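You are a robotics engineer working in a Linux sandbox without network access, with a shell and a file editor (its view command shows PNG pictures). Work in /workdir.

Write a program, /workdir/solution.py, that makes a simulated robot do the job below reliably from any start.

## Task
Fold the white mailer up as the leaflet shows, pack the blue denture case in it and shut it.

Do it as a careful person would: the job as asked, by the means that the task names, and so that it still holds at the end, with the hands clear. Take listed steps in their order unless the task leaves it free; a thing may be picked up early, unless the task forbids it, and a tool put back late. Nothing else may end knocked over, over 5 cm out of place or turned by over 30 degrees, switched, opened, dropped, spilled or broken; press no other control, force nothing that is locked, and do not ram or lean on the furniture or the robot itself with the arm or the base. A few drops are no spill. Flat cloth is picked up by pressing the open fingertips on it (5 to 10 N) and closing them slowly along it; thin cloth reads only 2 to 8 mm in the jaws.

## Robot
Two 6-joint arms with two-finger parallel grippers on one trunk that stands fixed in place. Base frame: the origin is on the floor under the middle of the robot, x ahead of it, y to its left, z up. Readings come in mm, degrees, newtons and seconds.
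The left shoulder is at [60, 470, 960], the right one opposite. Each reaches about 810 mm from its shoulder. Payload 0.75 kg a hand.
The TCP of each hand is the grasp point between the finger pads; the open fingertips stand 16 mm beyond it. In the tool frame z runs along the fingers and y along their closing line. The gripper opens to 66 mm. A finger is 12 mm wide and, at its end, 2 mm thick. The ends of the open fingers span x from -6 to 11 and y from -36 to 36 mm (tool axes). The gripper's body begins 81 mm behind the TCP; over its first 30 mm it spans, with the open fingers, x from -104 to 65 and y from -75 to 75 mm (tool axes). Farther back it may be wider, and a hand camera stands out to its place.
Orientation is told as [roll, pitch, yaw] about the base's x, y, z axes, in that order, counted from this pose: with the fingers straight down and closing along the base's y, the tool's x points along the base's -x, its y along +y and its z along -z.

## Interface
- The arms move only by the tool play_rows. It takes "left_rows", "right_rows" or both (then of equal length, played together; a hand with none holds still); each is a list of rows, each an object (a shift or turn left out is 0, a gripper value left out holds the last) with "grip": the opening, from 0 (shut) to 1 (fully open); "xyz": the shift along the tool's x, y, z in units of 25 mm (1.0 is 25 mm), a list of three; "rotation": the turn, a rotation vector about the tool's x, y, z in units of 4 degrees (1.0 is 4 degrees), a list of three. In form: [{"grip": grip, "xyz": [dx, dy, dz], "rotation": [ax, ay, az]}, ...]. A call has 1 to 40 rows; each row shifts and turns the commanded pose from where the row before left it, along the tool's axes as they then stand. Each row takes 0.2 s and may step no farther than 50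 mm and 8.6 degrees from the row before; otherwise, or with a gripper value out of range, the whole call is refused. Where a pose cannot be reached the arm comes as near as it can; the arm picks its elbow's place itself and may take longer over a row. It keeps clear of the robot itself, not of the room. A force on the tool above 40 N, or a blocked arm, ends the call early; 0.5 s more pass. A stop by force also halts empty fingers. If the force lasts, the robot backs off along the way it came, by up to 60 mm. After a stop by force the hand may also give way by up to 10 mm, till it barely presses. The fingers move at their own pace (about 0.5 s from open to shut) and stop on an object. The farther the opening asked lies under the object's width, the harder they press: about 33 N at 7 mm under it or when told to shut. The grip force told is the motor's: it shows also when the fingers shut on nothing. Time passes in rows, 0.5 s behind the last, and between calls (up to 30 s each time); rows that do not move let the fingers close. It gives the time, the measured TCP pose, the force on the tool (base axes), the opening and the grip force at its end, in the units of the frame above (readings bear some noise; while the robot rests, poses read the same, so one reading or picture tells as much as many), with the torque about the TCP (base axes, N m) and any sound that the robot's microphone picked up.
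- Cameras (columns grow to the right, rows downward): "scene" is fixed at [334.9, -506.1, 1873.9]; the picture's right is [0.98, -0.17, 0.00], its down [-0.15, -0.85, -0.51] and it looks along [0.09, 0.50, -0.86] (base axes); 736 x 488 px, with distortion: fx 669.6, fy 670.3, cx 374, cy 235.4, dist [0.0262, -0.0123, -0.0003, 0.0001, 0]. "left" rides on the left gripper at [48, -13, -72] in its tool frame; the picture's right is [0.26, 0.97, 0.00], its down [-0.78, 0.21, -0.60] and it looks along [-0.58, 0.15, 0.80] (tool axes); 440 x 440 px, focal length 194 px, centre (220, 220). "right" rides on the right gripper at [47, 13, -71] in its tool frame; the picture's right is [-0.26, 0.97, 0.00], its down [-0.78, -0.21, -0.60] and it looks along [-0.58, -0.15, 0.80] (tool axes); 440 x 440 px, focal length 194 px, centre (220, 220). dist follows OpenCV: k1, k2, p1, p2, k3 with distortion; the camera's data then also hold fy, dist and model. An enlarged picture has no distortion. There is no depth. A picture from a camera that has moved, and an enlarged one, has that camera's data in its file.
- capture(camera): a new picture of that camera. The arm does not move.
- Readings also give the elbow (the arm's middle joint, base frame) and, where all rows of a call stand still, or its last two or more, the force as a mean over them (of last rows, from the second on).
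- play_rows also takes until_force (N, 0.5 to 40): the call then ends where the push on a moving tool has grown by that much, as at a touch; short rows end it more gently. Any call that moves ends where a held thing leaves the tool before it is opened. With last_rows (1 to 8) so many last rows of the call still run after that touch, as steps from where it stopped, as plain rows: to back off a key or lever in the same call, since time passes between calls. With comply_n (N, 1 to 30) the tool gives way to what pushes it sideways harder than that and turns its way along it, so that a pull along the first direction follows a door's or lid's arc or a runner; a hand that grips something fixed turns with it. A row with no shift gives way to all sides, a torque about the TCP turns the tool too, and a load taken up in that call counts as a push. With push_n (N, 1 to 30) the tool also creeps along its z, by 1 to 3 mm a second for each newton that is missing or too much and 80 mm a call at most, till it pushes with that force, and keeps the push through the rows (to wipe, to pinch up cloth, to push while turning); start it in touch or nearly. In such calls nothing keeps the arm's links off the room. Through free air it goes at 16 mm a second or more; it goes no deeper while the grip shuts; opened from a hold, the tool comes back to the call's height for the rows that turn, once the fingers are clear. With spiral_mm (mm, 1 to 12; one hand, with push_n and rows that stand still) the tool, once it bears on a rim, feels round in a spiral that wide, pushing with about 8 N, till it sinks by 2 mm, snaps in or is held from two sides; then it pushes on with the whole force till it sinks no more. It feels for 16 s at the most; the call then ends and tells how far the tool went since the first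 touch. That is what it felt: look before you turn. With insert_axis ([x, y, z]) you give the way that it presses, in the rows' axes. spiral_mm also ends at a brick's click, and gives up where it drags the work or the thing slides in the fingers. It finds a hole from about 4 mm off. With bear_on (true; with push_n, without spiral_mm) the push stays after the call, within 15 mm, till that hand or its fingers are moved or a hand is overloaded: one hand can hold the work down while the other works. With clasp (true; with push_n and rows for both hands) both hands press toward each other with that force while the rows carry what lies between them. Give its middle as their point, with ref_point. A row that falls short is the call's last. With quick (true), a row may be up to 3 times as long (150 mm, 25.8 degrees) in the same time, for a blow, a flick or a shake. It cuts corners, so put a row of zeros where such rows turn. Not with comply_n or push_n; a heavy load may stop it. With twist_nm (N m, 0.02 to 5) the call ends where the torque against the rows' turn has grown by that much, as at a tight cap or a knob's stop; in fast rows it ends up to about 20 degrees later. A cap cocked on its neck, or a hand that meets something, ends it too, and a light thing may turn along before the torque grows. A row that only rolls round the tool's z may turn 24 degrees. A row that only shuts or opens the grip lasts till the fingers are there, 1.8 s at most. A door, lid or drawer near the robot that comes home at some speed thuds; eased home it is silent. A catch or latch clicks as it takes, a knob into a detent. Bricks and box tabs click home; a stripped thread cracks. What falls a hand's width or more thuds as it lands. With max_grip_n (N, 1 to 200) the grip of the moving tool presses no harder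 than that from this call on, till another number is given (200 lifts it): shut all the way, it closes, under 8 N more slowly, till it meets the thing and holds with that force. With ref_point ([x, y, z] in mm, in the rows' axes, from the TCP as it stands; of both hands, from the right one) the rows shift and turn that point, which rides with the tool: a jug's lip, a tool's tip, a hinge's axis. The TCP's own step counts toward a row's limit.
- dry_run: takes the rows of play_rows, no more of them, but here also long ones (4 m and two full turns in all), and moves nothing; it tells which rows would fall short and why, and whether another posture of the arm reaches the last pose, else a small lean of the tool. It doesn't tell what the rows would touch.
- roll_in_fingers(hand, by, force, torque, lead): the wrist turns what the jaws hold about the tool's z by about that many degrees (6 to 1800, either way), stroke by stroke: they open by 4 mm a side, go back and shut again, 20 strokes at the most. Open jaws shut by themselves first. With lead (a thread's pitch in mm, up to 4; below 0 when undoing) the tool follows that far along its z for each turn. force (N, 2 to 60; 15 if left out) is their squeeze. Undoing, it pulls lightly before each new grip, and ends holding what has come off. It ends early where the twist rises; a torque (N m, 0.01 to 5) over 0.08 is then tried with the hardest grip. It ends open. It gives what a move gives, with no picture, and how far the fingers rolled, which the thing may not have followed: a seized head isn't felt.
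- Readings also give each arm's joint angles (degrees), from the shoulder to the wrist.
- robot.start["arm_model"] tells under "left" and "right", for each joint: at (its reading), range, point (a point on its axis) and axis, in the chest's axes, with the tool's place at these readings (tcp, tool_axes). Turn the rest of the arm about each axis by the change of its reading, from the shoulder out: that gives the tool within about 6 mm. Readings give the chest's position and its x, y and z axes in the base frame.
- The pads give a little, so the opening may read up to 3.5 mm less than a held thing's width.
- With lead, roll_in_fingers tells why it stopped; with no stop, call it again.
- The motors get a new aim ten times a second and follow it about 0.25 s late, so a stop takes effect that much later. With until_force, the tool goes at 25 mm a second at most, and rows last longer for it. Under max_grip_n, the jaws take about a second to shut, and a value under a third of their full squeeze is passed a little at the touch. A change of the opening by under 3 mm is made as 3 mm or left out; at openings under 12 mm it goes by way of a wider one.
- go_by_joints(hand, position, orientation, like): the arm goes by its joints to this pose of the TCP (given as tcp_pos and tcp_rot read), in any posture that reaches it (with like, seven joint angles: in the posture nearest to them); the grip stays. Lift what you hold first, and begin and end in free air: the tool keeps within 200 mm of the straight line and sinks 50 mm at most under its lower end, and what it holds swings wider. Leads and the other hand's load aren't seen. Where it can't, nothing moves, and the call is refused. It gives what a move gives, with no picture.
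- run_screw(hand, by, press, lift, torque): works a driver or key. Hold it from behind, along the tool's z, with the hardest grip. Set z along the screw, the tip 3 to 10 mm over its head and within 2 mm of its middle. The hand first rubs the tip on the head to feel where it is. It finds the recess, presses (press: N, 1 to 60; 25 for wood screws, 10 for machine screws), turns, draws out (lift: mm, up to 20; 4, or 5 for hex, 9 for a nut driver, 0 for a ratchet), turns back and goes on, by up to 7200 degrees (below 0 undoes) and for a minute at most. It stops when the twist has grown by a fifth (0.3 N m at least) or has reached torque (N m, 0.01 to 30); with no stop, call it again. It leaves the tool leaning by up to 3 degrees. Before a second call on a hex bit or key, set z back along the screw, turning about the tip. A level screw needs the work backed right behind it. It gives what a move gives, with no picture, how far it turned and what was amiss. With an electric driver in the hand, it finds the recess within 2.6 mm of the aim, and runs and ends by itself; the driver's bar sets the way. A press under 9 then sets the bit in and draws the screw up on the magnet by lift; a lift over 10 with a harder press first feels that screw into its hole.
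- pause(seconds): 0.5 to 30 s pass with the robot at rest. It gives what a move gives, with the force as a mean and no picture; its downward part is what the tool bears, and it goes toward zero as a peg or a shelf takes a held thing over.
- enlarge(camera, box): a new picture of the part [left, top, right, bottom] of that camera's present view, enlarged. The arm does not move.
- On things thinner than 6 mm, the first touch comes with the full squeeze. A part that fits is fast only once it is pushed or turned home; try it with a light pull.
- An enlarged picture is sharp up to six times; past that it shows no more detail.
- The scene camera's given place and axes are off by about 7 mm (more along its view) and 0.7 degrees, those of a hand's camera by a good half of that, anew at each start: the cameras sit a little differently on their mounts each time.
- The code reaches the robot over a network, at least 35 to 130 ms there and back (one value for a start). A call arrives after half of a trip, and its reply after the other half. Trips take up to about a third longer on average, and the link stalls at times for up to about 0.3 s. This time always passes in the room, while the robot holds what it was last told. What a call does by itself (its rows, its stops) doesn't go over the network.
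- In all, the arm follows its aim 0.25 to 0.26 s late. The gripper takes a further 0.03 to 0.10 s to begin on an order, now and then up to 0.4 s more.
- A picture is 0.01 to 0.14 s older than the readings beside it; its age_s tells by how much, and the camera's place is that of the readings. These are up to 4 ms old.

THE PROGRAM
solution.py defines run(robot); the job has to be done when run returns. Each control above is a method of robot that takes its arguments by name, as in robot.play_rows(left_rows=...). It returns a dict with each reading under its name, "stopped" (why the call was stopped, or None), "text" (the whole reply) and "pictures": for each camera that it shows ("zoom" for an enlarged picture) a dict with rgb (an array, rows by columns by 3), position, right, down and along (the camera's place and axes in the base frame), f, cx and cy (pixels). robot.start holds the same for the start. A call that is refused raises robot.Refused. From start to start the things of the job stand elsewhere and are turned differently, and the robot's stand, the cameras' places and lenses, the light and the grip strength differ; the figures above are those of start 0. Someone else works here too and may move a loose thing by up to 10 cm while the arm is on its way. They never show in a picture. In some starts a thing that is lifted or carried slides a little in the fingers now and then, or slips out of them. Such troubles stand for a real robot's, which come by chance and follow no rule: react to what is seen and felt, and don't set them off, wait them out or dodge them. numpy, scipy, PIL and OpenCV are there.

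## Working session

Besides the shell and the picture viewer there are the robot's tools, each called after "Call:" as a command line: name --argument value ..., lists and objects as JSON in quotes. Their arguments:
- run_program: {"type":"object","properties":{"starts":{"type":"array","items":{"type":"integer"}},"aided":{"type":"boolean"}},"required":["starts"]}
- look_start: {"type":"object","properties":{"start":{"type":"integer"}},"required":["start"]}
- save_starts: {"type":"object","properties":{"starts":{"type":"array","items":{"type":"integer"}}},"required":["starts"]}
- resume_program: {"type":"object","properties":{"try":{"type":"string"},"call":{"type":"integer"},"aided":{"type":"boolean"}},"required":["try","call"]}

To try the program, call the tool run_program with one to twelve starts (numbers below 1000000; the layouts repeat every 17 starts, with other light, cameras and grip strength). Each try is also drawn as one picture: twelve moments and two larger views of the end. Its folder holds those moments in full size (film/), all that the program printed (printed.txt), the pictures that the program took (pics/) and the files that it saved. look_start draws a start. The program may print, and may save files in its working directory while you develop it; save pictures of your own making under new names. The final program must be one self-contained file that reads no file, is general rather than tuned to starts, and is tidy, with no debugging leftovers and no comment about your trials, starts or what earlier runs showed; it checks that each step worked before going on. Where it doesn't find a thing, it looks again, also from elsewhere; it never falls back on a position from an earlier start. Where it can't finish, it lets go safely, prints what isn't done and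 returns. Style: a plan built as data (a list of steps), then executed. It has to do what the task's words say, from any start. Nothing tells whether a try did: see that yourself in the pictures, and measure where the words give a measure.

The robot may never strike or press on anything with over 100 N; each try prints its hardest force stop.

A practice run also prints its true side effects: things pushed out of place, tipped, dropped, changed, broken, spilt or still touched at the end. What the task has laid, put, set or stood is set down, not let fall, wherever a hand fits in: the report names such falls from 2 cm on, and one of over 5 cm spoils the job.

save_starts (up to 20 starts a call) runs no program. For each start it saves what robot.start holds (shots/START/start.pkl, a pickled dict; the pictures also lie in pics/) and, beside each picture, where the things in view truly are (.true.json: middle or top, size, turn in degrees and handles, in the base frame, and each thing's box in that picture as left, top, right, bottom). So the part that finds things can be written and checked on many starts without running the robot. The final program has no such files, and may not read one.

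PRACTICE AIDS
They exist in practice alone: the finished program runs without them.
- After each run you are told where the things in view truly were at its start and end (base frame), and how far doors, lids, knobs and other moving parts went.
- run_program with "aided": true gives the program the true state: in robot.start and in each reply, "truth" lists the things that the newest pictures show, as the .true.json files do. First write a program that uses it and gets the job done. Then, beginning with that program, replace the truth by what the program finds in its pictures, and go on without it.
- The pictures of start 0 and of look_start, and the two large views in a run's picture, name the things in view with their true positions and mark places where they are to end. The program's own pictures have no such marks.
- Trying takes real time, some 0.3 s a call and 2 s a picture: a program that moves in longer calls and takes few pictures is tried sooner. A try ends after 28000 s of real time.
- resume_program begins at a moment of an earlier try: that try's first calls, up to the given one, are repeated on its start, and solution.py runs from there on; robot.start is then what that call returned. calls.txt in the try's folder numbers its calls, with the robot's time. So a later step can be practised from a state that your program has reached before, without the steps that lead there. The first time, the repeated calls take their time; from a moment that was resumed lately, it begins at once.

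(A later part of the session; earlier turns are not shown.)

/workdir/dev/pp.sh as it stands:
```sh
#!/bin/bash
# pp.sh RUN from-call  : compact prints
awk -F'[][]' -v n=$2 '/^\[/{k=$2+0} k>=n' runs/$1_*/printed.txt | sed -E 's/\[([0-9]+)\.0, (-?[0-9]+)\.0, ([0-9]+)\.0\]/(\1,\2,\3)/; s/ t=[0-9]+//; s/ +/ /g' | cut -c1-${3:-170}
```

Call:
resume_program --try "039_start10" --call 274 --aided true

```text
start 10: the program ran to its end; ended at 755 s after 163 calls; force stops 0; side effects: none; picture: runs/047_start10/film.png
truly, at the start (base frame, mm): white mailer middle [429.0, 57.0, 741.0], turned -40.0 degrees; blue denture case middle [570.0, -127.0, 754.0], turned 92.0 degrees; white mailer inside top [431.0, 60.0, 743.0], turned -40.0 degrees; white mailer left back ear middle [404.0, 178.0, 741.0], turned to 0.0 degrees (shut 90.0, open 0.0); white mailer left wall top middle [325.0, 144.0, 741.0], turned to 0.0 degrees (shut 90.0, open 0.0); white mailer left outer wall middle [348.0, 125.0, 741.0], turned to -0.0 degrees (shut 90.0, open 0.0); white mailer left inner wall middle [303.0, 163.0, 741.0], turned to 0.0 degrees (shut 90.0, open 0.0); white mailer left lid wing middle [463.0, 231.0, 741.0], turned to 0.0 degrees (shut 90.0, open 0.0); white mailer back wall middle [479.0, 117.0, 741.0], turned to -0.0 degrees (shut 90.0, open 0.0); white mailer left front ear middle [305.0, 61.0, 741.0], turned to -0.0 degrees (shut 90.0, open 0.0); white mailer lid middle [528.0, 175.0, 741.0], turned to -0.0 degrees (shut 90.0, open 0.0); white mailer front wall middle [379.0, -2.0, 741.0], turned to 0.0 degrees (shut 90.0, open 0.0); white mailer tuck flap middle [575.0, 231.0, 741.0], turned to -0.0 degrees (shut 90.0, open 0.0); white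 mailer right front ear middle [454.0, -64.0, 741.0], turned to -0.0 degrees (shut 90.0, open 0.0); white mailer right back ear middle [552.0, 53.0, 741.0], turned to 0.0 degrees (shut 90.0, open 0.0); white mailer right lid wing middle [594.0, 120.0, 741.0], turned to 0.0 degrees (shut 90.0, open 0.0)
truly, at the end (base frame, mm): white mailer middle [384.0, 72.0, 741.0], turned -76.0 degrees; white mailer inside top [388.0, 73.0, 743.0], turned -76.0 degrees; white mailer left wall top middle [365.0, 145.0, 794.0], turned to 94.2 degrees (shut 90.0, open 0.0); white mailer left outer wall middle [364.0, 148.0, 768.0], turned to 89.5 degrees (shut 90.0, open 0.0); white mailer left lid wing middle [368.0, 136.0, 773.0], turned to 93.7 degrees (shut 90.0, open 0.0); white mailer left inner wall middle [366.0, 141.0, 768.0], turned to 85.0 degrees (shut 90.0, open 0.0); white mailer left front ear middle [337.0, 137.0, 767.0], turned to 89.4 degrees (shut 90.0, open 0.0); leaflet middle [621.0, 400.0, 873.0], turned -53.0 degrees; white mailer lid middle [384.0, 72.0, 792.0], turned to 91.4 degrees (shut 90.0, open 0.0); white mailer back wall middle [433.0, 84.0, 768.0], turned to 91.1 degrees (shut 90.0, open 0.0); white mailer tuck flap middle [336.0, 60.0, 767.0], turned to 88.1 degrees (shut 90.0, open 0.0); white mailer front wall middle [333.0, 59.0, 768.0], turned to 89.3 degrees (shut 90.0, open 0.0); white mailer right wall top middle [402.0, -1.0, 794.0], turned to 94.0 degrees (shut 90.0, open 0.0)
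truly, parts that move: white mailer left back ear turns from 90 (shut) to 0 (open) degrees: 0 at the start, 0 to 0 on the way, 0 at the end; white mailer left wall top turns from 90 (shut) to 0 (open) degrees: 0 at the start, 0 to 95.1 on the way, 94.2 at the end; white mailer left outer wall turns from 90 (shut) to 0 (open) degrees: -0 at the start, -0 to 90.5 on the way, 89.5 at the end; white mailer left inner wall turns from 90 (shut) to 0 (open) degrees: 0 at the start, 0 to 102.2 on the way, 85 at the end; white mailer left lid wing turns from 90 (shut) to 0 (open) degrees: 0 at the start, 0 to 157.5 on the way, 93.7 at the end; white mailer back wall turns from 90 (shut) to 0 (open) degrees: -0 at the start, -0 to 91.5 on the way, 91.1 at the end; white mailer left front ear turns from 90 (shut) to 0 (open) degrees: -0 at the start, -0 to 89.4 on the way, 89.4 at the end; white mailer lid turns from 90 (shut) to 0 (open) degrees: -0 at the start, -22.3 to 91.5 on the way, 91.4 at the end
0, 71.0, 742.0] y-75.0 t0 llw=94 lid=90 rlw=91 tf=90
[153] push 10 t=741 l:e[-2.1 -1.  -2.8] F[2.5 2.2 7.9] r:e[-1.5 -1.1 -1.2] F[ 1.1  2.5 19.5] [384.0, 71.0, 741.0] y-75.0 t0 llw=94 lid=91 rlw=91 tf=88
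[154] push 18 t=742 l:e[-2.4 -1.2 -3. ] F[ 6.6  3.9 15.1] r:e[-1.9 -1.5 -1.2] F[ 2.7  2.8 20.1] [384.0, 71.0, 741.0] y-75.0 t0 llw=94 lid=91 rlw=91 tf=88
[155] push 26 t=743 l:e[-2.6 -1.4 -3.1] F[ 8.9  5.2 20.4] r:e[-1.9 -1.5 -1.2] F[ 2.   2.5 19.5] [384.0, 71.0, 741.0] y-75.0 t0 llw=94 lid=91 rlw=91 tf=88
[156] off t=744 l:e[-1.8 -0.2 -3. ] F[-0.3  0.2 -2.4] r:e[-2.  -1.7 -1.2] F[ 1.5  2.5 20.1] [384.0, 71.0, 742.0] y-75.0 t0 llw=94 lid=92 rlw=91 tf=88
[157] off t=745 l:e[ 0.6 -0.3 -3.4] F[-0.7  0.6 -1.5] r:e[-2.  -1.7 -1.2] F[ 3.3  2.5 19.6] [384.0, 71.0, 742.0] y-75.0 t0 llw=94 lid=92 rlw=91 tf=88
[159] shut t=749 r:e[-2.  -1.8 -1.7] F[ 1.9  3.2 20.3] [384.0, 71.0, 742.0] y-75.0 t0 llw=94 lid=91 rlw=91 tf=88
[162] end t=755 [384.0, 72.0, 741.0] y-76.0 t0 llw=94 lid=91 rlw=91 tf=88
```

```bash
cd /workdir; dev/pp.sh 047 120 | cut -c1-200 | tail -50; ls runs/047_start10/pics | tail -3; cp solution.py dev/sol_047.py
```

```text
[122] wing off l:e[-2.5 -2.2 -0.1] F[ 4.6 6. 24.1] (386,70,741) y-76.0 t0 llw=94 lid=-6 rlw=91 tf=65
[125] end (386,70,741) y-76.0 t0 llw=94 lid=-6 rlw=91 tf=65
[132] holding r:e[-0.4 -0.8 -1.5] F[ 3.7 0.7 22.1] (385,70,742) y-76.0 t0 llw=94 lid=-6 rlw=91 tf=65
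[135] over tuck l:e[-0.1 0.4 -0.6] F[-3.1 -2.5 0.2] r:e[-1.1 -1. -1.2] F[ 2.2 2.3 19.5] (385,70,742) y-76.0 t0 llw=94 lid=-6 rlw=91 tf=65
[136] shutting l:e[ 1.9 -0.8 -1.7] F[5. 3.5 0.1] r:e[-1.2 -1. -1.2] F[ 2.4 3.4 19.6] (385,70,742) y-76.0 t0 llw=94 lid=-4 rlw=91 tf=68
[137] shutting l:e[ 0.2 -0.6 0.4] F[3.8 2.7 0.4] r:e[-1.2 -1. -1.2] F[ 2.9 2.7 19.2] (385,70,742) y-76.0 t0 llw=94 rlw=91 tf=74
[138] shutting l:e[-0.1 2. 4. ] F[3.7 2.3 0.6] r:e[-1.3 -1. -1.2] F[ 2.1 2.2 19.3] (385,70,742) y-76.0 t0 llw=94 lid=2 rlw=91 tf=81
[139] shutting l:e[-0.1 -1.1 0.3] F[5. 2.6 2. ] r:e[-1.3 -1. -1.2] F[ 1.4 3.2 20. ] (385,70,741) y-76.0 t0 llw=94 lid=7 rlw=91 tf=98
[140] shutting l:e[-0.3 -3.1 -2.6] F[-2. -1.5 3.6] r:e[-1.3 -1. -1.3] F[ 2.6 2.6 19.3] (385,70,741) y-76.0 t0 llw=94 lid=13 rlw=91 tf=114
[141] shutting l:e[-0.6 6. 4.5] F[3.6 2.4 3.4] r:e[-1.3 -1. -1.2] F[ 1.1 2.7 19.8] (385,70,741) y-76.0 t0 llw=94 lid=15 rlw=91 tf=118
[142] shutting l:e[-0.5 9.1 4.1] F[2. 2. 4.1] r:e[-1.3 -1. -1.2] F[ 2.3 2.7 19.3] (385,70,741) y-76.0 t0 llw=94 lid=22 rlw=91 tf=125
[143] shutting l:e[ 0.1 -0.2 -2.2] F[-1.3 -1.3 6.3] r:e[-1.3 -1. -1.2] F[ 1.9 2.1 19.9] (385,70,741) y-76.0 t0 llw=94 lid=50 rlw=91 tf=122
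[144] shutting l:e[ 0.1 0.4 -0. ] F[ 1.5 -0.8 4.9] r:e[-1.3 -1. -1.2] F[ 1.8 3.5 20. ] (385,70,741) y-76.0 t0 llw=94 lid=61 rlw=91 tf=119
[145] shutting l:e[-0.5 -0.2 -1.4] F[-0.6 -1.2 3.7] r:e[-1.4 -1. -1.2] F[ 2. 2.9 19.7] (385,70,741) y-76.0 t0 llw=94 lid=69 rlw=91 tf=113
[146] shutting l:e[0.1 0.7 0.5] F[-2.4 -2.8 4.8] r:e[-1.4 -1. -1.2] F[ 1.7 2.6 19.6] (385,70,741) y-76.0 t0 llw=94 lid=74 rlw=91 tf=108
[147] shutting l:e[-0. 0.6 0.4] F[-0.9 -1.1 3.1] r:e[-1.4 -1. -1.2] F[ 2.7 1.8 19.7] (385,70,741) y-76.0 t0 llw=94 lid=74 rlw=91 tf=107
[148] down l:e[-0.7 -0.2 -1.2] F[-0.5 0.9 -0.5] r:e[-1.4 -1.1 -1.2] F[ 1.4 2.5 19.7] (385,71,742) y-76.0 t0 llw=94 lid=76 rlw=91 tf=100
[149] down l:e[ 0.1 0.1 -0.8] F[-3. 1.2 3.1] r:e[-1.4 -1.1 -1.2] F[ 2.2 2.2 19.5] (385,71,742) y-76.0 t0 llw=94 lid=77 rlw=91 tf=100
[150] down l:e[-0.5 0.2 0.7] F[0.9 0.1 4.1] r:e[-1.4 -1.1 -1.2] F[ 1.7 2.2 19.2] (385,71,742) y-75.0 t0 llw=94 lid=84 rlw=91 tf=95
[151] down l:e[-1.1 -0.4 -0.7] F[-0.1 1.6 5.3] r:e[-1.5 -1.2 -1.2] F[ 2.5 3.2 19.9] (384,71,742) y-75.0 t0 llw=94 lid=89 rlw=91 tf=91
[152] down l:e[-1.1 -0.3 -1.1] F[1.4 1.5 4.8] r:e[-1.5 -1.2 -1.2] F[ 2.9 2.9 20.4] (384,71,742) y-75.0 t0 llw=94 lid=90 rlw=91 tf=90
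[153] push 10 l:e[-2.1 -1. -2.8] F[2.5 2.2 7.9] r:e[-1.5 -1.1 -1.2] F[ 1.1 2.5 19.5] (384,71,741) y-75.0 t0 llw=94 lid=91 rlw=91 tf=88
[154] push 18 l:e[-2.4 -1.2 -3. ] F[ 6.6 3.9 15.1] r:e[-1.9 -1.5 -1.2] F[ 2.7 2.8 20.1] (384,71,741) y-75.0 t0 llw=94 lid=91 rlw=91 tf=88
[155] push 26 l:e[-2.6 -1.4 -3.1] F[ 8.9 5.2 20.4] r:e[-1.9 -1.5 -1.2] F[ 2. 2.5 19.5] (384,71,741) y-75.0 t0 llw=94 lid=91 rlw=91 tf=88
[156] off l:e[-1.8 -0.2 -3. ] F[-0.3 0.2 -2.4] r:e[-2. -1.7 -1.2] F[ 1.5 2.5 20.1] (384,71,742) y-75.0 t0 llw=94 lid=92 rlw=91 tf=88
[157] off l:e[ 0.6 -0.3 -3.4] F[-0.7 0.6 -1.5] r:e[-2. -1.7 -1.2] F[ 3.3 2.5 19.6] (384,71,742) y-75.0 t0 llw=94 lid=92 rlw=91 tf=88
[159] shut r:e[-2. -1.8 -1.7] F[ 1.9 3.2 20.3] (384,71,742) y-75.0 t0 llw=94 lid=91 rlw=91 tf=88
[162] end (384,72,741) y-76.0 t0 llw=94 lid=91 rlw=91 tf=88
 
489_scene.png
490_zoom.json
490_zoom.png
```

View /workdir/runs/047_start10/film.png

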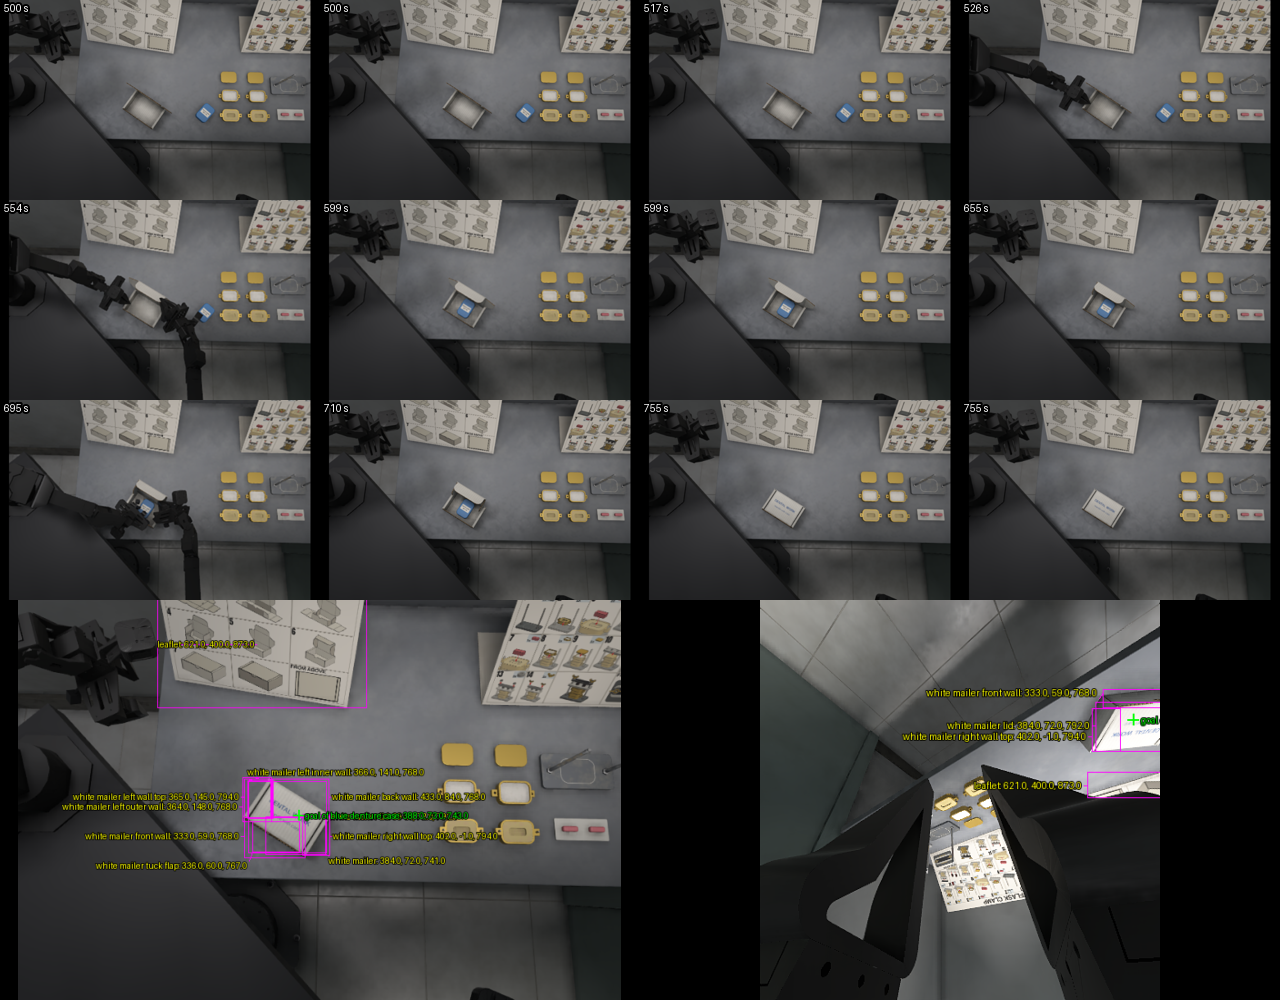

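```bash
cd /workdir; cat dev/v1.py
```

```text
exec(open('/workdir/src/a_geom.py').read()); exec(open('/workdir/src/b_model.py').read())
import json,pickle,glob
np.set_printoptions(precision=2,suppress=True,linewidth=200)
def load(f):
    c=json.load(open(f[:-4]+'.json')); c['rgb']=cv2.imread(f)[...,::-1].copy(); return c
def campose(c):
    M=np.stack([c['right'],c['down'],c['along']],1); u,s,v=np.linalg.svd(M); return pose(u@v,c['position'])
def project(c,Pc):
    z=np.maximum(Pc[...,2],1e-3); x=Pc[...,0]/z;y=Pc[...,1]/z
    if 'dist' in c:
        k=c['dist']; r2=np.minimum(x*x+y*y,2); g=1+k[0]*r2+k[1]*r2*r2; x,y=x*g+2*k[2]*x*y+k[3]*(r2+2*x*x),y*g+k[2]*(r2+2*y*y)+2*k[3]*x*y
    return np.stack([c['cx']+c['f']*x,c['cy']+c.get('fy',c['f'])*y],-1)-0.5
PAN,PT,NR,CUT=outline_samples(3)
P3=np.c_[PT[CUT],np.full(CUT.sum(),CARD)]; N3=np.c_[NR[CUT],np.zeros(CUT.sum())]; T3=np.c_[-N3[:,1],N3[:,0],N3[:,2]]
def fit(c,M,ranges=(25,18,12,8,5,3,3),free=6):
    """M: blank->camera"""
    g=cv2.GaussianBlur(np.log(c['rgb'].astype(np.float32).mean(2)+8),(0,0),0.7); H,W=g.shape
    lin=cv2.GaussianBlur(c['rgb'].astype(np.float32).mean(2),(0,0),0.7)
    for rg in ranges:
        Pc=place(M,P3); uv=project(c,Pc); t=project(c,place(M,P3+T3*.5))-uv; t/=np.linalg.norm(t,axis=1)[:,None]+1e-9
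        n=np.c_[t[:,1],-t[:,0]]; o=project(c,place(M,P3+N3*.5))-uv; n*=np.sign((n*o).sum(1))[:,None]
        ok=(Pc[:,2]>20)&(uv[:,0]>3)&(uv[:,0]<W-4)&(uv[:,1]>3)&(uv[:,1]<H-4)
        s=np.arange(-rg-1,rg+1.01,0.5); X=(uv[:,None]+s[None,:,None]*n[:,None]).astype(np.float32)
        X=np.clip(X,-5,2000)
        pr=cv2.remap(lin,X[...,0],X[...,1],cv2.INTER_LINEAR,borderMode=cv2.BORDER_REPLICATE)
        white=np.percentile(pr[ok],85)
        d=(pr[:,:-2]-pr[:,2:]); outer=cv2.remap(lin,*(X+4*n[:,None].astype(np.float32)).transpose(2,0,1),cv2.INTER_LINEAR,borderMode=cv2.BORDER_REPLICATE)[:,1:-1]
        d=np.where((outer<0.25*white)|(pr[:,:-2]<0.5*white),0,d)
        sc=np.minimum(d,0.1*white)*1.0+d*0.1; sc=sc*np.exp(-0.5*(s[1:-1]/rg)**2)
        k=np.clip(sc.argmax(1),1,d.shape[1]-2); i=np.arange(len(k))
        for _ in range(3): k=np.clip(k+(d[i,k+1]>d[i,k])-(d[i,k-1]>d[i,k]).astype(int),1,d.shape[1]-2)
        a,b_,c_=d[i,k-1],d[i,k],d[i,k+1]; off=s[1:-1][k]+0.5*np.clip(0.5*(a-c_)/(a-2*b_+c_-1e-6),-1,1)
        ok&=b_>0.03*white
        tgt=(uv*n).sum(1)+off
        for it in range(4):
            Pc=place(M,P3); uv=project(c,Pc); r=tgt-(uv*n).sum(1)
            J=[]
            for j in range(6):
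                e=np.zeros(6);e[j]=0.05; J.append(((project(c,place(M@pose(from_rotation_vector(e[3:]),e[:3]),P3))-uv)*n).sum(1)/0.05)
            J=np.array(J).T; sg=max(0.5,rg/4); w=ok/(1+(r/sg)**2)**2
            pri=np.eye(6)*1e-2*sg
            if free==3: pri[[2,3,4],[2,3,4]]=1e9
            A=J.T@(J*w[:,None])+pri; e=np.linalg.solve(A,J.T@(w*r)); M=M@pose(from_rotation_vector(e[3:]),e[:3])
    return M,dict(ok=ok,r=r,uv=uv,n=n,cov=np.linalg.inv(A),Pc=Pc)
def draw(c,info,s=2):
    im=cv2.resize(c['rgb'][...,::-1],None,fx=s,fy=s,interpolation=cv2.INTER_CUBIC)
    for p,o,r in zip(info['uv'],info['ok'],info['r']):
        if abs(p).max()<2000: cv2.circle(im,tuple(((p+.5)*s).astype(int).tolist()),1,(0,255,0) if o and abs(r)<1 else (0,0,255) if o else (255,0,0),-1)
    return im
if __name__=='__main__':
    B=pose(turn_z(-40.2),(429,57,740)); out=[]
    for f in sorted(glob.glob('/workdir/runs/013_start10/pics/*_[lr]*.png')):
        if '000_right' in f: continue
        c=load(f); C=campose(c); M,info=fit(c,inverse(C)@B); Ct=B@inverse(M)
        good=info['ok']&(abs(info['r'])<1)
        tipc=np.array([0,-25,100.])
        print(f[-13:],info['ok'].sum(),good.sum(),'dpos',Ct[:3,3]-C[:3,3],'drot',rotation_vector(Ct[:3,:3]@C[:3,:3].T),'dtip',place(Ct,tipc)-place(C,tipc),'rms',np.std(info['r'][good]).round(2))
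        out.append(draw(c,info,1))
    cv2.imwrite('/workdir/pics/t.png',np.vstack([np.hstack([out[i] for i in r]) for r in((0,2,5,7),(9,13,15,17))]))
```

```bash
cd /workdir; cat dev/cal3.py dev/cal4.py dev/e5.py; cat dev/maps.py dev/edge0.py; ls runs
```

```text
exec(open('/workdir/dev/v1.py').read().split("if __name__")[0]); exec(open('/workdir/src/c_arm.py').read())
from scipy.optimize import least_squares
out=pickle.load(open('/workdir/dev/cal1.pkl','rb'))
def six(e): return pose(from_rotation_vector(e[3:]),e[:3])
def chain2(h,q,dl):
    base=turn_z(q[0]); el=SHOULDER[h]+base@turn_y(q[1])@(UPPER_ARM+[0,0,dl[0]]); fore=base@turn_y(q[1]+q[2]); w=el+(FOREARM+dl[1])*fore[:,2]
    tool=fore@turn_z(q[3])@turn_y(q[4])@turn_z(q[5]); return pose(tool,w+200*tool[:,2])
for run,data in out.items():
  for h in HANDS:
    D=[d for d in data if d['h']==h and (run[-1]=='0' or d['n']<116) and d['good']>0.8*d['ok'] and d['good']>120]
    mount=inverse(forward(h,D[0]['q']))@D[0]['C']
    for name,use in (('off+mount+base',[0,1,2]),):
        sig=np.r_[[2]*6,[3,3,8,.5,.5,.5],[1,1,.1,.01,.01,.5],[0.01,.3,.5,3,3,.01],[2,2],[1]*6,[1]*6,[0.01,0.01,0.01,1,1,.01]]; grp=np.r_[[0]*6,[1]*6,[2]*6,[3]*6,[4]*2,[5]*6,[6]*6,[7]*6]
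        sig=sig*np.isin(grp,use)
        def model(x,d):
            q=d['q']; g=gravity_torques(h,q); qq=q+x[:6]+x[18:24]*g+x[26:32]*np.sin(np.radians(q))+x[32:38]*np.cos(np.radians(q))+x[38:44]*np.tanh(g/0.03)
            return chain2(h,qq,x[24:26])@mount@six(x[6:12])
        def res(z,raw=False):
            x=z*sig; R=[]
            for d in D:
                Ct=d['B']@six(x[12:18])@inverse(d['M']); Cm=model(x,d); tip=inverse(mount)[:3,3]
                R.append(np.r_[place(Ct,tip)-place(Cm,tip),rotation_vector(Ct[:3,:3]@Cm[:3,:3].T)])
            R=np.array(R)
            return R if raw else np.r_[(R/[.5,.5,.5,.2,.2,.2]).ravel(),z]
        s=least_squares(res,np.zeros(len(sig)),method='lm',max_nfev=400); R=res(s.x,True); x=s.x*sig
        if name=='off+mount+base': print(run,h,len(D),'raw',res(0*s.x,True).mean(0),res(0*s.x,True).std(0))
        print('  ',name,R.std(0),'off',x[:6],'g',x[19:23], 'mount',x[6:12],'base',x[12:18], x[24:26] if 4 in use else '',x[26:38] if 5 in use else '',x[41:43] if 7 in use else '')
exec(open('/workdir/dev/cal2.py').read().split("for run,data")[0])
for run,data in out.items():
    D=[d for d in data if (run[-1]=='0' or d['n']<116) and d['good']>0.8*d['ok'] and d['good']>120]
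    mount={d['h']:inverse(forward(d['h'],d['q']))@d['C'] for d in D}
    for name,use in (('off',[0,1]),('+len',[0,1,4]),('+grav',[0,1,3]),('+shoulder',[0,1,5]),('+scale',[0,1,6]),('+scale+grav',[0,1,3,6])):
        one=np.r_[[1,.6,.6,2,2,2],[3,3,8,.5,.5,.5],[.1,.2,1,1],[2,2],[2,2,2]]*np.isin(np.r_[[0]*6,[1]*6,[3]*4,[4]*2,[5]*3],use)
        sig=np.r_[one,one,[1,1,.1,.01,.01,.5],0.01*(6 in use)]; n=len(one)
        def res(z,raw=False):
            X=z*sig; R=[]
            for d in D:
                h=d['h']; x=X[:n] if h=='left' else X[n:2*n]; M=d['M'].copy(); M[:3,3]*=1+X[-1]
                Ct=d['B']@six(X[2*n:2*n+6])@inverse(M); q=d['q']
                Cm=pose(position=x[18:21])@chain2(h,q+x[:6]+np.r_[0,x[12:16],0]*gravity_torques(h,q),x[16:18])@mount[h]@six(x[6:12]); tip=inverse(mount[h])[:3,3]
                R.append(np.r_[place(Ct,tip)-place(Cm,tip),rotation_vector(Ct[:3,:3]@Cm[:3,:3].T)])
            R=np.array(R)
            return R if raw else np.r_[(R/[.5,.5,.5,.2,.2,.2]).ravel(),z]
        s=least_squares(res,np.zeros(len(sig)),method='lm',max_nfev=500); R=res(s.x,True); X=s.x*sig
        print(run,name,round(s.cost),R.std(0),'base',X[2*n:-1],X[-1].round(4))
        for x in (X[:n],X[n:2*n]): print('      ',x[:6],x[6:9],x[12:][one[12:]>0])
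def main(L):
    B=true_frame(L); rng=np.random.default_rng(2)
    A={h:Arm(h,L.start) for h in HANDS}
    def upd(r):
        for a in A.values(): a.read(r)
    def jgo(h,q):
        a=A[h]; T=forward(h,q-a.lag(q,0*a.sense))
        upd(L.go_by_joints(hand=h,position=[float(v) for v in T[:3,3]],orientation=[float(v) for v in told_angles(T)],like=a.told_joints(q)))
        a.command=T; a.goal=q
    def jmove(h,q,n=3,hold=1,grip=None):
        a=A[h]; path=[a.goal+(q-a.goal)*(k+1)/n for k in range(n)]+[q]*hold
        cs=a.commands(path,[np.zeros(3)]*len(path),np.zeros(3)); rows=[]
        for c in cs: rows.append(row_between(a.command,c)); a.command=c
        if grip is not None: rows[0]['grip']=grip
        upd(L.play_rows(**{h+'_rows':rows})); L.note(hand=h,goal=q,cmd=nearest_posture(h,a.command,q),sense=a.sense.copy(),q=a.q.copy())
    park={'left':np.array([10,-20,110,0,80,0.]),'right':np.array([-10,-20,110,0,80,0.])}
    for h,o in(('left','right'),('right','left')):
        jgo(o,park[o]); k=0
        while k<22:
            head=rng.uniform(-180,180); lean=rng.uniform(0,55); R=aim(slant(head,lean),turn_z(rng.uniform(-180,180))[:,0])
            P=place(B,[rng.uniform(-120,120),rng.uniform(-70,120),rng.uniform(65,110)]); T=pose(R,P)
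            qs=postures(h,T)
            if not qs: continue
            q=qs[int(rng.random()<0.3)]
            if (q<JOINT_LOW+12).any() or (q>JOINT_HIGH-12).any() or abs(q[4])<18 or q[2]<25: continue
            pts=place(T,[(x,y,z) for x in(-104,65) for y in(-75,75) for z in(-81,-130)]+[(0,0,-200)])
            if pts[:,2].min()<785 or ((pts[:,0]<235)&(pts[:,2]<890)).any() or (place(inverse(B),pts)[:,1]>230).any(): continue
            cam=place(T,[48,0,-72]); look=R@[-0.58,0,0.8]; to=unit(place(B,[0,40,0])-cam)
            if look@to<0.8: continue
            d=rng.choice([-1,1],6)*np.array([2,2,2,3,3,3]); 
            try: jgo(h,q+d)
            except L.Refused as e: print('refused',e); continue
            jmove(h,q); L.capture(camera=h); L.note(hand=h,q=A[h].q.copy()); k+=1
            print(h,q,A[h].q-q)
            if k%3==0:
                jmove(h,q+rng.choice([-1,1],6)*0.4,n=1); L.capture(camera=h); L.note(hand=h,q=A[h].q.copy())
    print(tr(L))
import pickle,numpy as np,cv2
def proj(cam,P):
    d=P-np.array(cam['position']); z=d@np.array(cam['along']); x=d@np.array(cam['right'])/z;y=d@np.array(cam['down'])/z
    if 'dist' in cam:
        k=cam['dist']; r2=x*x+y*y; g=1+k[0]*r2+k[1]*r2*r2; x=x*g;y=y*g
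    return np.stack([cam['cx']+cam['f']*x,cam['cy']+cam.get('fy',cam['f'])*y],-1)
tiles=[]
s=0.33
for i in range(17):
    cam=pickle.load(open(f'shots/{i}/start.pkl','rb'))['pictures']['scene']
    Y,X=np.meshgrid(np.arange(700,-500,-1/s),np.arange(950,-50,-1/s))
    P=np.stack([X,Y,X*0+740],-1); q=proj(cam,P).astype(np.float32)
    o=cv2.remap(cam['rgb'][...,::-1].copy(),q[...,0],q[...,1],cv2.INTER_LINEAR)
    o=(255*(o/255.)**0.7).astype(np.uint8)
    f=lambda x,y:(int((700-y)*s),int((950-x)*s))
    for y in(470,-470): cv2.circle(o,f(60,y),4,(0,0,255),-1); cv2.circle(o,f(60,y),int(600*s),(0,0,255),1)
    for x in range(0,901,200):
        for y in range(-400,601,200): cv2.circle(o,f(x,y),1,(0,255,0),-1)
    cv2.putText(o,str(i),(5,20),0,.7,(0,255,255),2)
    tiles.append(o)
    if i in (0,2,6):
        pass
tiles+=[tiles[0]*0]*3
cv2.imwrite('pics/t.png',np.vstack([np.hstack(tiles[5*r:5*r+5]) for r in range(4)]))
def back(cam,u,v,z):
    d=np.array(cam['along'])+np.array(cam['right'])*(u-cam['cx'])/cam['f']+np.array(cam['down'])*(v-cam['cy'])/cam['f']
    p=np.array(cam['position']);return p+d*(z-p[2])/d[2]
for i,pts in ((2,[(225,68),(207,480)]),(6,[(184,12),(208,480)]),(12,[(157,128),(355,480)]),(13,[(1018-736,60),(1023-736,480)])):
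    cam=pickle.load(open(f'shots/{i}/start.pkl','rb'))['pictures']['scene']
    for z in(833,): print(i,z,[np.round(back(cam,*p,z)) for p in pts])
for i in range(17):
    d=pickle.load(open(f'shots/{i}/start.pkl','rb'));c=d['pictures']['scene']
    print(i,c['position'],round(c['f']),c['rgb'].shape[:2],d['left_tcp_pos'],d['right_tcp_pos'],d['chest position'][2],d['left_tcp_rot'])
exec(open('/workdir/dev/v1.py').read().split("if __name__")[0])
tiles=[];s=0.55
for i in range(17):
    cam=pickle.load(open(f'/workdir/shots/{i}/start.pkl','rb'))['pictures']['scene']
    Y,X=np.meshgrid(np.arange(300,-400,-1/s),np.arange(750,150,-1/s))
    P=np.stack([X,Y,X*0+740],-1); q=project(cam,place(inverse(campose(cam)),P)).astype(np.float32)
    o=cv2.remap(cam['rgb'][...,::-1].copy(),q[...,0],q[...,1],cv2.INTER_LINEAR)
    o=(255*np.clip(o/170.,0,1)**0.9).astype(np.uint8)
    f=lambda x,y:(int((300-y)*s),int((750-x)*s))
    for x in range(200,701,100):
        for y in range(-300,301,100): cv2.circle(o,f(x,y),2,(0,0,255) if y==0 else (0,255,0),-1)
    cv2.putText(o,str(i),(5,20),0,.7,(0,255,255),2)
    tiles.append(o)
tiles+=[tiles[0]*0]*3
cv2.imwrite('/workdir/pics/t.png',np.vstack([np.hstack(tiles[5*r:5*r+5]) for r in range(4)]))
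print(tiles[0].shape)
002_start2
003_start0
004_start0
005_start7
006_start7
007_start7
008_start7
009_start7
010_start7
011_start7
012_start7
013_start10
014_start10
014_start7
015_start10
016_start10
017_start10
018_start10
019_start10
020_start10
021_start10
022_start10
023_start10
024_start10
025_start10
026_start10
027_start10
028_start10
029_start10
030_start10
031_start10
032_start10
033_start10
034_start10
035_start10
036_start10
037_start10
038_start10
039_start10
040_start10
041_start10
042_start10
043_start10
044_start10
045_start10
046_start10
047_start10
```

```bash
cd /workdir; python3 dev/maps.py; cp pics/t.png pics/maps.png; for r in 003_start0 004_start0 005_start7 006_start7 007_start7 008_start7 009_start7 010_start7 011_start7 012_start7; do echo "== $r"; ls runs/$r | tr '\n' ' '; wc -l runs/$r/printed.txt; done; cat dev/dry.py dev/chk.py
```

```text
2 833 [array([180., 606., 833.]), array([ 173., -206.,  833.])]
6 833 [array([182., 603., 833.]), array([187., -54., 833.])]
12 833 [array([184., 596., 833.]), array([171., -83., 833.])]
13 833 [array([181., 611., 833.]), array([ 201., -201.,  833.])]
0 [ 334.9 -506.1 1873.9] 670 (488, 736) [274.8, 91.0, 1065.8] [326.1, -715.8, 1019.5] 960.0 [1.0, 0.6, -0.3]
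1 [ 647.9 -248.5 1677.3] 602 (488, 736) [336.1, 108.6, 991.1] [390.8, -211.6, 969.0] 959.9 [1.0, 0.8, -0.1]
2 [ 403.4 -395.3 1868.5] 670 (488, 736) [401.0, 404.7, 1046.0] [388.0, -622.3, 992.9] 960.0 [0.2, 1.1, -0.1]
3 [ 352.9 -107.1 1711.2] 524 (488, 736) [383.7, 231.4, 1049.0] [345.6, -65.2, 999.1] 959.9 [0.8, 1.0, -0.3]
4 [ 407.5 -312.7 1906.3] 670 (488, 736) [385.2, 313.8, 983.9] [387.0, -622.5, 956.5] 959.8 [0.5, 1.0, -0.1]
5 [ 296.6  109.1 1733.1] 520 (488, 736) [406.4, 411.2, 1064.5] [348.5, -49.6, 1016.9] 960.1 [0.3, 1.0, -0.1]
6 [ 383.9  -49.  1651.6] 655 (488, 736) [423.6, 370.5, 1026.8] [342.6, -78.5, 970.8] 959.9 [0.2, 1.2, -0.1]
7 [ 578.  -239.8 1651.5] 524 (488, 736) [363.7, 204.1, 990.8] [316.4, -156.8, 1025.8] 959.8 [0.7, 0.9, -0.2]
8 [ 335.2   58.4 1741.7] 489 (488, 736) [328.8, 316.9, 1044.3] [287.2, -7.8, 1040.9] 959.9 [0.6, 1.0, -0.1]
9 [ 304.5 -471.8 1872.5] 670 (488, 736) [326.3, 136.2, 1003.9] [322.1, -719.3, 992.0] 959.9 [1.0, 0.8, -0.2]
10 [ 318.2  -82.7 1757.2] 552 (488, 736) [372.7, 188.7, 991.9] [332.5, -117.2, 1039.5] 960.0 [0.8, 0.8, -0.2]
11 [ 379.9 -148.5 1624. ] 670 (488, 736) [367.9, 284.5, 980.6] [344.4, -70.5, 963.5] 960.0 [0.7, 1.0, -0.2]
12 [ 243.8  -21.5 1914.9] 670 (488, 736) [319.8, 478.7, 998.2] [409.5, -558.4, 931.4] 960.0 [0.0, 0.9, 0.0]
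13 [ 333.5 -283.2 1939.5] 670 (488, 736) [354.8, 220.6, 1017.6] [373.5, -649.4, 973.2] 959.8 [0.7, 0.8, -0.2]
14 [-140.7  319.2 1453.7] 616 (488, 736) [401.2, 258.3, 1012.4] [347.7, -54.9, 1032.7] 960.0 [0.7, 1.0, -0.2]
15 [ 170.8 -594.  1486. ] 670 (488, 736) [351.4, 35.7, 1016.3] [338.6, -244.6, 1072.9] 959.9 [1.2, 0.8, -0.3]
16 [ 398.4 -165.9 1630.8] 614 (488, 736) [364.0, 351.7, 1010.6] [348.3, -46.0, 972.4] 960.0 [0.3, 1.0, -0.1]
== 003_start0
calls.txt film film.png pics printed.txt solution.py 44 runs/003_start0/printed.txt
== 004_start0
calls.txt film film.png pics printed.txt solution.py 37 runs/004_start0/printed.txt
== 005_start7
calls.txt film film.png log.pkl pics printed.txt solution.py 34 runs/005_start7/printed.txt
== 006_start7
calls.txt film film.png log.pkl pics printed.txt solution.py 20 runs/006_start7/printed.txt
== 007_start7
calls.txt film film.png log.pkl pics printed.txt solution.py 20 runs/007_start7/printed.txt
== 008_start7
calls.txt film film.png log.pkl pics printed.txt solution.py 18 runs/008_start7/printed.txt
== 009_start7
calls.txt film film.png log.pkl pics printed.txt solution.py 20 runs/009_start7/printed.txt
== 010_start7
calls.txt film film.png log.pkl pics printed.txt solution.py 15 runs/010_start7/printed.txt
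== 011_start7
calls.txt film film.png log.pkl pics printed.txt solution.py 26 runs/011_start7/printed.txt
== 012_start7
calls.txt film film.png log.pkl pics printed.txt solution.py 26 runs/012_start7/printed.txt
import glob,sys,pickle
for f in sorted(glob.glob('/workdir/src/[a-y]*.py')): exec(compile(open(f).read(),f,'exec'))
exec(open('/workdir/dev/chk.py').read())
np.set_printoptions(precision=0,suppress=True,linewidth=200)
START=pickle.load(open('/workdir/shots/10/start.pkl','rb'))
def clear2(r,c):
    o=clear(*r[:7],c=c); oh=OTHER[r[0]]
    if np.abs(r[5][0]-READY[oh]).max()>1:
        o2=clear(oh,*r[5],r[3],r[4],None,r[7],c)
        for k in('body','fing'):
            if k in o2 and o2[k][0]<o.get(k,(99,))[0]: o[k]=(o2[k][0],'OTHER '+o2[k][1])
    return o
class DryRobot:
    start=START
    def pause(s,**k): return None
class DryRig(Rig):
    def __init__(s):
        super().__init__(DryRobot()); s.rec=[]; s.tags={}
        for h in HANDS: s.arms[h].goal=READY[h].copy()
    def take(s,r): return r
    def move(s,hand,*ways,**k):
        for w in ways:
            tag=getattr(w,'tag',None)
            if tag: s.b.angles.update(tag.get('ang',{})); s.b.box=tag.get('box',s.b.box); s.touch[hand]=tag.get('touch',s.touch[hand])
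            s.play({hand:s.arms[hand].trace([w])})
    def play(s,traces,**k):
        for h,tr in traces.items():
            a=s.arms[h]
            for q,p,op in tr:
                a.goal,a.load=q,p
                if op is not None: a.opening=op
                o=s.arms[OTHER[h]]; s.rec.append((h,q,a.opening,s.b.box,dict(s.b.angles),(o.goal,o.opening),s.touch[h],s.touch[o.hand]))
    def settle(s,*a,**k): pass
    def follow(s,hand,ways,*a,**k): s.move(hand,*ways)
    def lean(s,hand,tool,F): s.move(hand,Way(tool,F))
class DryBench(Bench):
    def __init__(s,box,c=None,**ang):
        rig=DryRig(); super().__init__(rig); rig.b=s; rig.touch={h:() for h in HANDS}; s.box=box; s.c=c; s.angles.update(ang); s.quiet=False; s.also=()
    def touch(s,panel,spot,angles,key,finger):
        w=super().touch(panel,spot,angles,key,finger); w.tag=dict(ang=angles,touch=(panel,)+s.also+((finger,) if finger else ())); return w
    def press(s,hand,spot,*a,**k): s.rig.touch[hand]=('floor','right inner','left inner'); super().press(hand,spot,*a,**k)
    def on_front_wall(s,*a,**k): s.rig.touch={h:('front',) for h in HANDS}; return super().on_front_wall(*a,**k)
    def report(s,name):
        rec=s.rig.rec; s.rig.rec=[]
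        if not rec: return
        W=worst([clear2(r,s.c) for r in rec]); Q=np.array([r[1] for r in rec])
        if not s.quiet: print(f'{name:14s}',rec[-1][0][0],show(W,len(rec)),'| q',Q[-1])
        return W
def box_at(x,y,yaw): return pose(turn_z(yaw),(x,y,740.))
class Par:
    """P(name,default,sigma): tunable"""
    def __init__(s,val=None): s.val=val or {}; s.seen={}
    def __call__(s,n,d,sg):
        d=np.array(d,float); s.seen[n]=(d,np.zeros_like(d)+sg); v=s.val.get(n,d); return tuple(v) if v.ndim else float(v)
def cost_of(case,val,stride=2):
    P=Par(val); tot=0
    for b,fn in case():
        b.quiet=True
        try: fn(b,lambda n:None,P)
        except (Failure,ValueError): tot+=50/(1+len(b.rig.rec)/30)+20
        rec=b.rig.rec
        if rec:
            W=worst([clear2(r,b.c) for r in rec[::-stride]]); Q=np.array([r[1] for r in rec])
            tot+=sum(max(0,(WANT[k]*1.5-v[0])/max(WANT[k],6))**2*(0 if k=='tipz' and v[0]>0 else 1) for k,v in W.items())
            tot+=(max(0,np.abs(Q[:,3]).max()-105)/25)**2+(max(0,np.abs(Q[:,5]).max()-145)/20)**2
    return tot+0.05*sum((((val.get(n,d)-d)/(sg+1e-9))**2).sum() for n,(d,sg) in P.seen.items()),P
def _job(v): return cost_of(_CASE,v)[0]
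def optimise(case,gens=10,pop=16,seed=0):
    import multiprocessing as mp
    global _CASE; _CASE=case; rng=np.random.default_rng(seed); c0,P=cost_of(case,{}); best=(c0,{n:d for n,(d,_) in P.seen.items()}); mean=dict(best[1]); sc=1.0
    with mp.Pool(2) as pool:
        for g in range(gens):
            vs=[{n:mean[n]+sc*sg*rng.normal(size=d.shape) for n,(d,sg) in P.seen.items()} for _ in range(pop)]
            cs=pool.map(_job,vs); el=sorted(list(zip(cs,vs))+[best],key=lambda t:t[0])[:4]; best=el[0]
            mean={n:sum(w*v[n] for w,(_,v) in zip((.45,.27,.18,.1),el)) for n in mean}; sc*=0.86
    print('cost',round(c0,2),'->',round(best[0],2),{n:np.round(v).astype(int).tolist() for n,v in best[1].items()})
    run_case(case,best[1]); return best[1]
def run_case(case,val=None):
    for b,fn in case():
        print('--',b.box[:2,3])
        try: fn(b,b.report,Par(val))
        except Failure as e: b.report('FAILED'); print(e)
def scan_hold(hand,boxes,angs,spots,top=6,other=None,op=0,leans=(0,10,20,30,40,50)):
    """best static holding attitudes"""
    out=[]
    for spot in spots:
      for hd in range(0,360,20):
        for lean in leans:
          for roll in (range(-180,180,30) if lean else [0]):
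            sc=[]
            for B,c in boxes:
                ax=attitude(hd,lean,roll); q=easy_posture(hand,B@pose(ax,np.array([*spot,5.])-ax@TIP),12)
                if q is None or abs(q[3])>115 or abs(q[5])>155 or q[2]<40 or q[4]<18: break
                W=worst([clear(hand,q,op,B,a,other,('floor','right inner','left inner'),c) for a in angs]); sc.append(min((v[0]/WANT[k],k,v[1]) for k,v in W.items() if k not in('tipz','joint','sing')))
                if sc[-1][0]<-0.6: break
            else: out.append((min(sc),spot,(hd,lean,roll),q))
    for o in sorted(out,key=lambda t:-t[0][0])[:top]: print(round(o[0][0],2),o[0][1:],*o[1:])
GRID=[(hd,ln,ro) for ln in(0,10,20,30,40,50,60,70,80,90) for hd in(range(0,360,15) if ln else [180]) for ro in range(-180,180,20)]
GR=np.array([attitude(*g) for g in GRID])
def pen(W,q): return sum(max(0,(WANT[k]*1.5-v[0])/max(WANT[k],6))**2*(0 if k=='tipz' and v[0]>1 else 1) for k,v in W.items())+(max(0,abs(q[3])-110)/25)**2+(max(0,abs(q[5])-140)/20)**2
def _state_cost(k):
    fn=_FN; C=np.full(len(GRID),1e3); Q=np.zeros((len(GRID),2,6))
    for i,g in enumerate(GRID):
        tot=0
        for j,s in enumerate(_SIDES):
            r=fn(k,mirror_attitude(g,s),s)
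            if r is None: break
            h,tool,op,B,ang,other,touch,extra=r; q=easy_posture(h,tool,8)
            if q is None or q[4]<10 or extra>6: break
            tot+=pen(clear(h,q,op,B,ang,other,touch,None),q)+extra; Q[i,j]=q
            if tot>25: break
        else: C[i]=tot/len(_SIDES)
    return C,Q
def dp(fn,n,sides=(1,-1),w=1.0):
    import multiprocessing as mp
    global _FN,_SIDES; _FN,_SIDES=fn,sides
    with mp.Pool(2) as pool: R=pool.map(_state_cost,range(n))
    idx=[np.flatnonzero(C<999) for C,_ in R]
    if min(map(len,idx))==0: print('infeasible',[len(i) for i in idx]); return
    V=R[0][0][idx[0]]; back=[]
    for k in range(1,n):
        a,b=idx[k-1],idx[k]; ang=np.degrees(np.arccos(np.clip((np.einsum('aij,bij->ab',GR[a],GR[b])-1)/2,-1,1)))
        dq=np.abs(R[k-1][1][a][:,None]-R[k][1][b][None]).max((2,3)); M=V[:,None]+w*(ang/40)**2+(np.maximum(dq-60,0)/30)**2
        back.append(M.argmin(0)); V=M.min(0)+R[k][0][b]
    i=V.argmin(); tot=V[i]; path=[i]
    for bk in back[::-1]: i=bk[i]; path.append(i)
    path=[idx[k][i] for k,i in enumerate(path[::-1])]
    print('dp',round(tot,1),[(GRID[i],round(R[k][0][i],1)) for k,i in enumerate(path)],'best each',[round(C.min(),1) for C,_ in R])
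    return [GRID[i] for i in path]
def fold_fn(B,base,panel,spot,states,holder,finger=0,ops=None,flank=4,also=()):
    """panel/creases named with {s}; holder(s,b)->(q,op)"""
    def fn(k,att,s):
        h=side_name(s); b=Bench(None); b.box=B; b.angles.update({a.format(s=h,o=OTHER[h]):v for a,v in {**base,**states[k]}.items()})
        op=ops[k] if ops else 0; f=finger*s; sp=(s*spot[0],spot[1]); pn=panel.format(s=h)
        try: w=b.touch(pn,sp,{},Key((),att,op),f)
        except ValueError: return None
        depth=-place(inverse(B@panel_frames(b.angles)[pn])@w.tool,fingertip(f,op))[2]
        return h,w.tool,op,B,b.angles,holder(s,b),(pn,)+tuple(a.format(s=h) for a in also),(max(0,depth-flank)/6)**2
    return fn
# offline clearance checker
def _box(x0,x1,y0,y1,z0,z1):
    N=np.array([[-1,0,0],[1,0,0],[0,-1,0],[0,1,0],[0,0,-1],[0,0,1.]]); d=np.array([-x0,x1,-y0,y1,-z0,z1.__float__()])
    ax=[np.linspace(a,b,max(2,int((b-a)/12)+1)) for a,b in((x0,x1),(y0,y1),(z0,z1))]
    G=np.stack(np.meshgrid(*ax,indexing='ij'),-1).reshape(-1,3); return N,d,G[(G@N.T-d).max(1)>-1e-6]
BODY={'rail':_box(-19,19,-75,75,-102,-74),'flange':_box(-37,29,-45,45,-102,-95),'motor':_box(-65,12,-30,30,-134,-102),'box':_box(-116,-65,-26,26,-137,-93),
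      'cam':_box(19,65,-38,38,-100,-70),'wrist':_box(-29,29,-29,29,-225,-134)}
def finger_poly(s,op):
    w=op/2; P=[((0,0,1),16),((0,0,-1),74),((-1,0,.397),2+.397*16),((1,0,.287),9.5+.287*16),((0,-s,-.096),-w-.096*16),((0,s,.445),w+2+.445*16),((0,s,0),w+25),((1,0,0),29),((-1,0,0),29)]
    N=np.array([p[0] for p in P],float); d=np.array([p[1] for p in P]); n=np.linalg.norm(N,axis=1); return N/n[:,None],d/n
def _panel_pts():
    out={}
    for k,(_,_,_,o) in PANELS.items():
        lo,hi=o.min(0),o.max(0); G=np.stack(np.meshgrid(np.arange(lo[0]+1,hi[0],5),np.arange(lo[1]+1,hi[1],5)),-1).reshape(-1,2); G=G[inside_outline(o,G)]
        E=np.vstack([np.linspace(a,b,max(2,int(np.linalg.norm(b-a)/4))) for a,b in zip(o,np.roll(o,-1,0))]); G=np.vstack([G,E]); out[k]=np.c_[G,np.full(len(G),1.45)]
    return out
PP=_panel_pts(); PNAME=np.concatenate([[k]*len(v) for k,v in PP.items()])
def box_pts(B,ang):
    F=panel_frames(ang); return np.vstack([place(B@F[k],v) for k,v in PP.items()])
def arm_pts(h,q,op):
    T,P,_=chain(h,q); hp=np.vstack([b[2] for b in BODY.values()]+[finger_edges(0,op,np.arange(0,90,6.))])
    return T,place(T,hp),np.vstack([np.linspace(P[3],P[2],12),np.linspace(P[2],P[0],8)])
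def sdf(T,op,pts,fingers=True,body=True):
    p=place(inverse(T),pts); parts=([(k,b[0],b[1]) for k,b in BODY.items()] if body else [])+([(f'f{s:+d}',*finger_poly(s,op)) for s in(-1,1)] if fingers else [])
    D=np.stack([(p@N.T-d).max(1) for _,N,d in parts],1); return D,[k for k,_,_ in parts]
def clear(h,q,op,B,ang,other=None,touch=(),c=None):
    """dict of clearances"""
    T,hp,links=arm_pts(h,q,op); out={}
    bp=box_pts(B,ang); near=np.linalg.norm(bp-place(T,(0,0,-70)),axis=1)<190; bp=bp[near]; nm=PNAME[near]
    if len(bp):
        D,parts=sdf(T,op,bp); D=D-1.45; Db=D[:,:-2]; i,j=np.unravel_index(Db.argmin(),Db.shape); out['body']=(Db[i,j],parts[j]+'/'+nm[i])
        Df=D[:,-2:].copy(); only=[t for t in touch if isinstance(t,int)]; mk=np.isin(nm,[t for t in touch if isinstance(t,str)])
        if only and op>12: Df[mk,(only[0]+1)//2]=99
        else: Df[mk]=99
        None; i,j=np.unravel_index(Df.argmin(),Df.shape); out['fing']=(Df[i,j],parts[-2+j]+'/'+nm[i])
    nb=sum(len(b[2]) for b in BODY.values()); on=np.ones(len(hp),bool) if c is None else (hp[:,0]+hp[:,1]>c-15)
    z=np.where(on,hp[:,2]-740,99); out['bench']=(z[:nb].min(),''); out['tipz']=(z[nb:].min(),'')
    pl=lambda p:np.hypot(np.maximum(p[:,0]-185,0),np.maximum(p[:,2]-833,0))+np.minimum(np.maximum(p[:,0]-185,p[:,2]-833),0)
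    out['plate']=(min(pl(hp).min(),pl(links[:16]).min()-30),'')
    lf=lambda p:((p[:,0]+p[:,1]-(800 if c is None else max(800,c+550)))/2**.5*-1)*.86+(p[:,2]-740)*.5
    k=(hp[:,0]-hp[:,1]<480)&(hp[:,2]<1020); out['leaf']=(lf(hp[k]).min() if k.any() else 99,'')
    if other is not None:
        oh='left' if h=='right' else 'right'; T2,hp2,l2=arm_pts(oh,*other); D,parts=sdf(T,op,hp2); i,j=np.unravel_index(D.argmin(),D.shape)
        d2=min(sdf(T,op,l2)[0].min()-32,sdf(T2,other[1],links)[0].min()-32,np.linalg.norm(links[:,None]-l2,axis=2).min()-64); out['arms']=(min(D[i,j],d2),parts[j] if D[i,j]<d2 else 'link')
    m=np.minimum(q-JOINT_LOW,JOINT_HIGH-q); m[2]=q[2]-11.2-15; out['joint']=(m.min(),f'q{m.argmin()+1}'); out['sing']=(abs(q[4]),'')
    return out
WANT=dict(body=8,fing=3,bench=8,tipz=1.5,plate=15,leaf=20,arms=25,joint=8,sing=15)
def worst(list_):
    W={}
    for n,o in enumerate(list_):
        for k,v in o.items():
            if k not in W or v[0]<W[k][0]: W[k]=(v[0],v[1],n)
    return W
def show(W,N): return ' '.join(f"{'!' if v[0]<WANT[k] else ''}{k}={v[0]:.0f}"+(f"({v[1]}@{v[2]}/{N})" if v[0]<WANT[k]*1.0 else '') for k,v in W.items() if v[0]<3*WANT[k])
```

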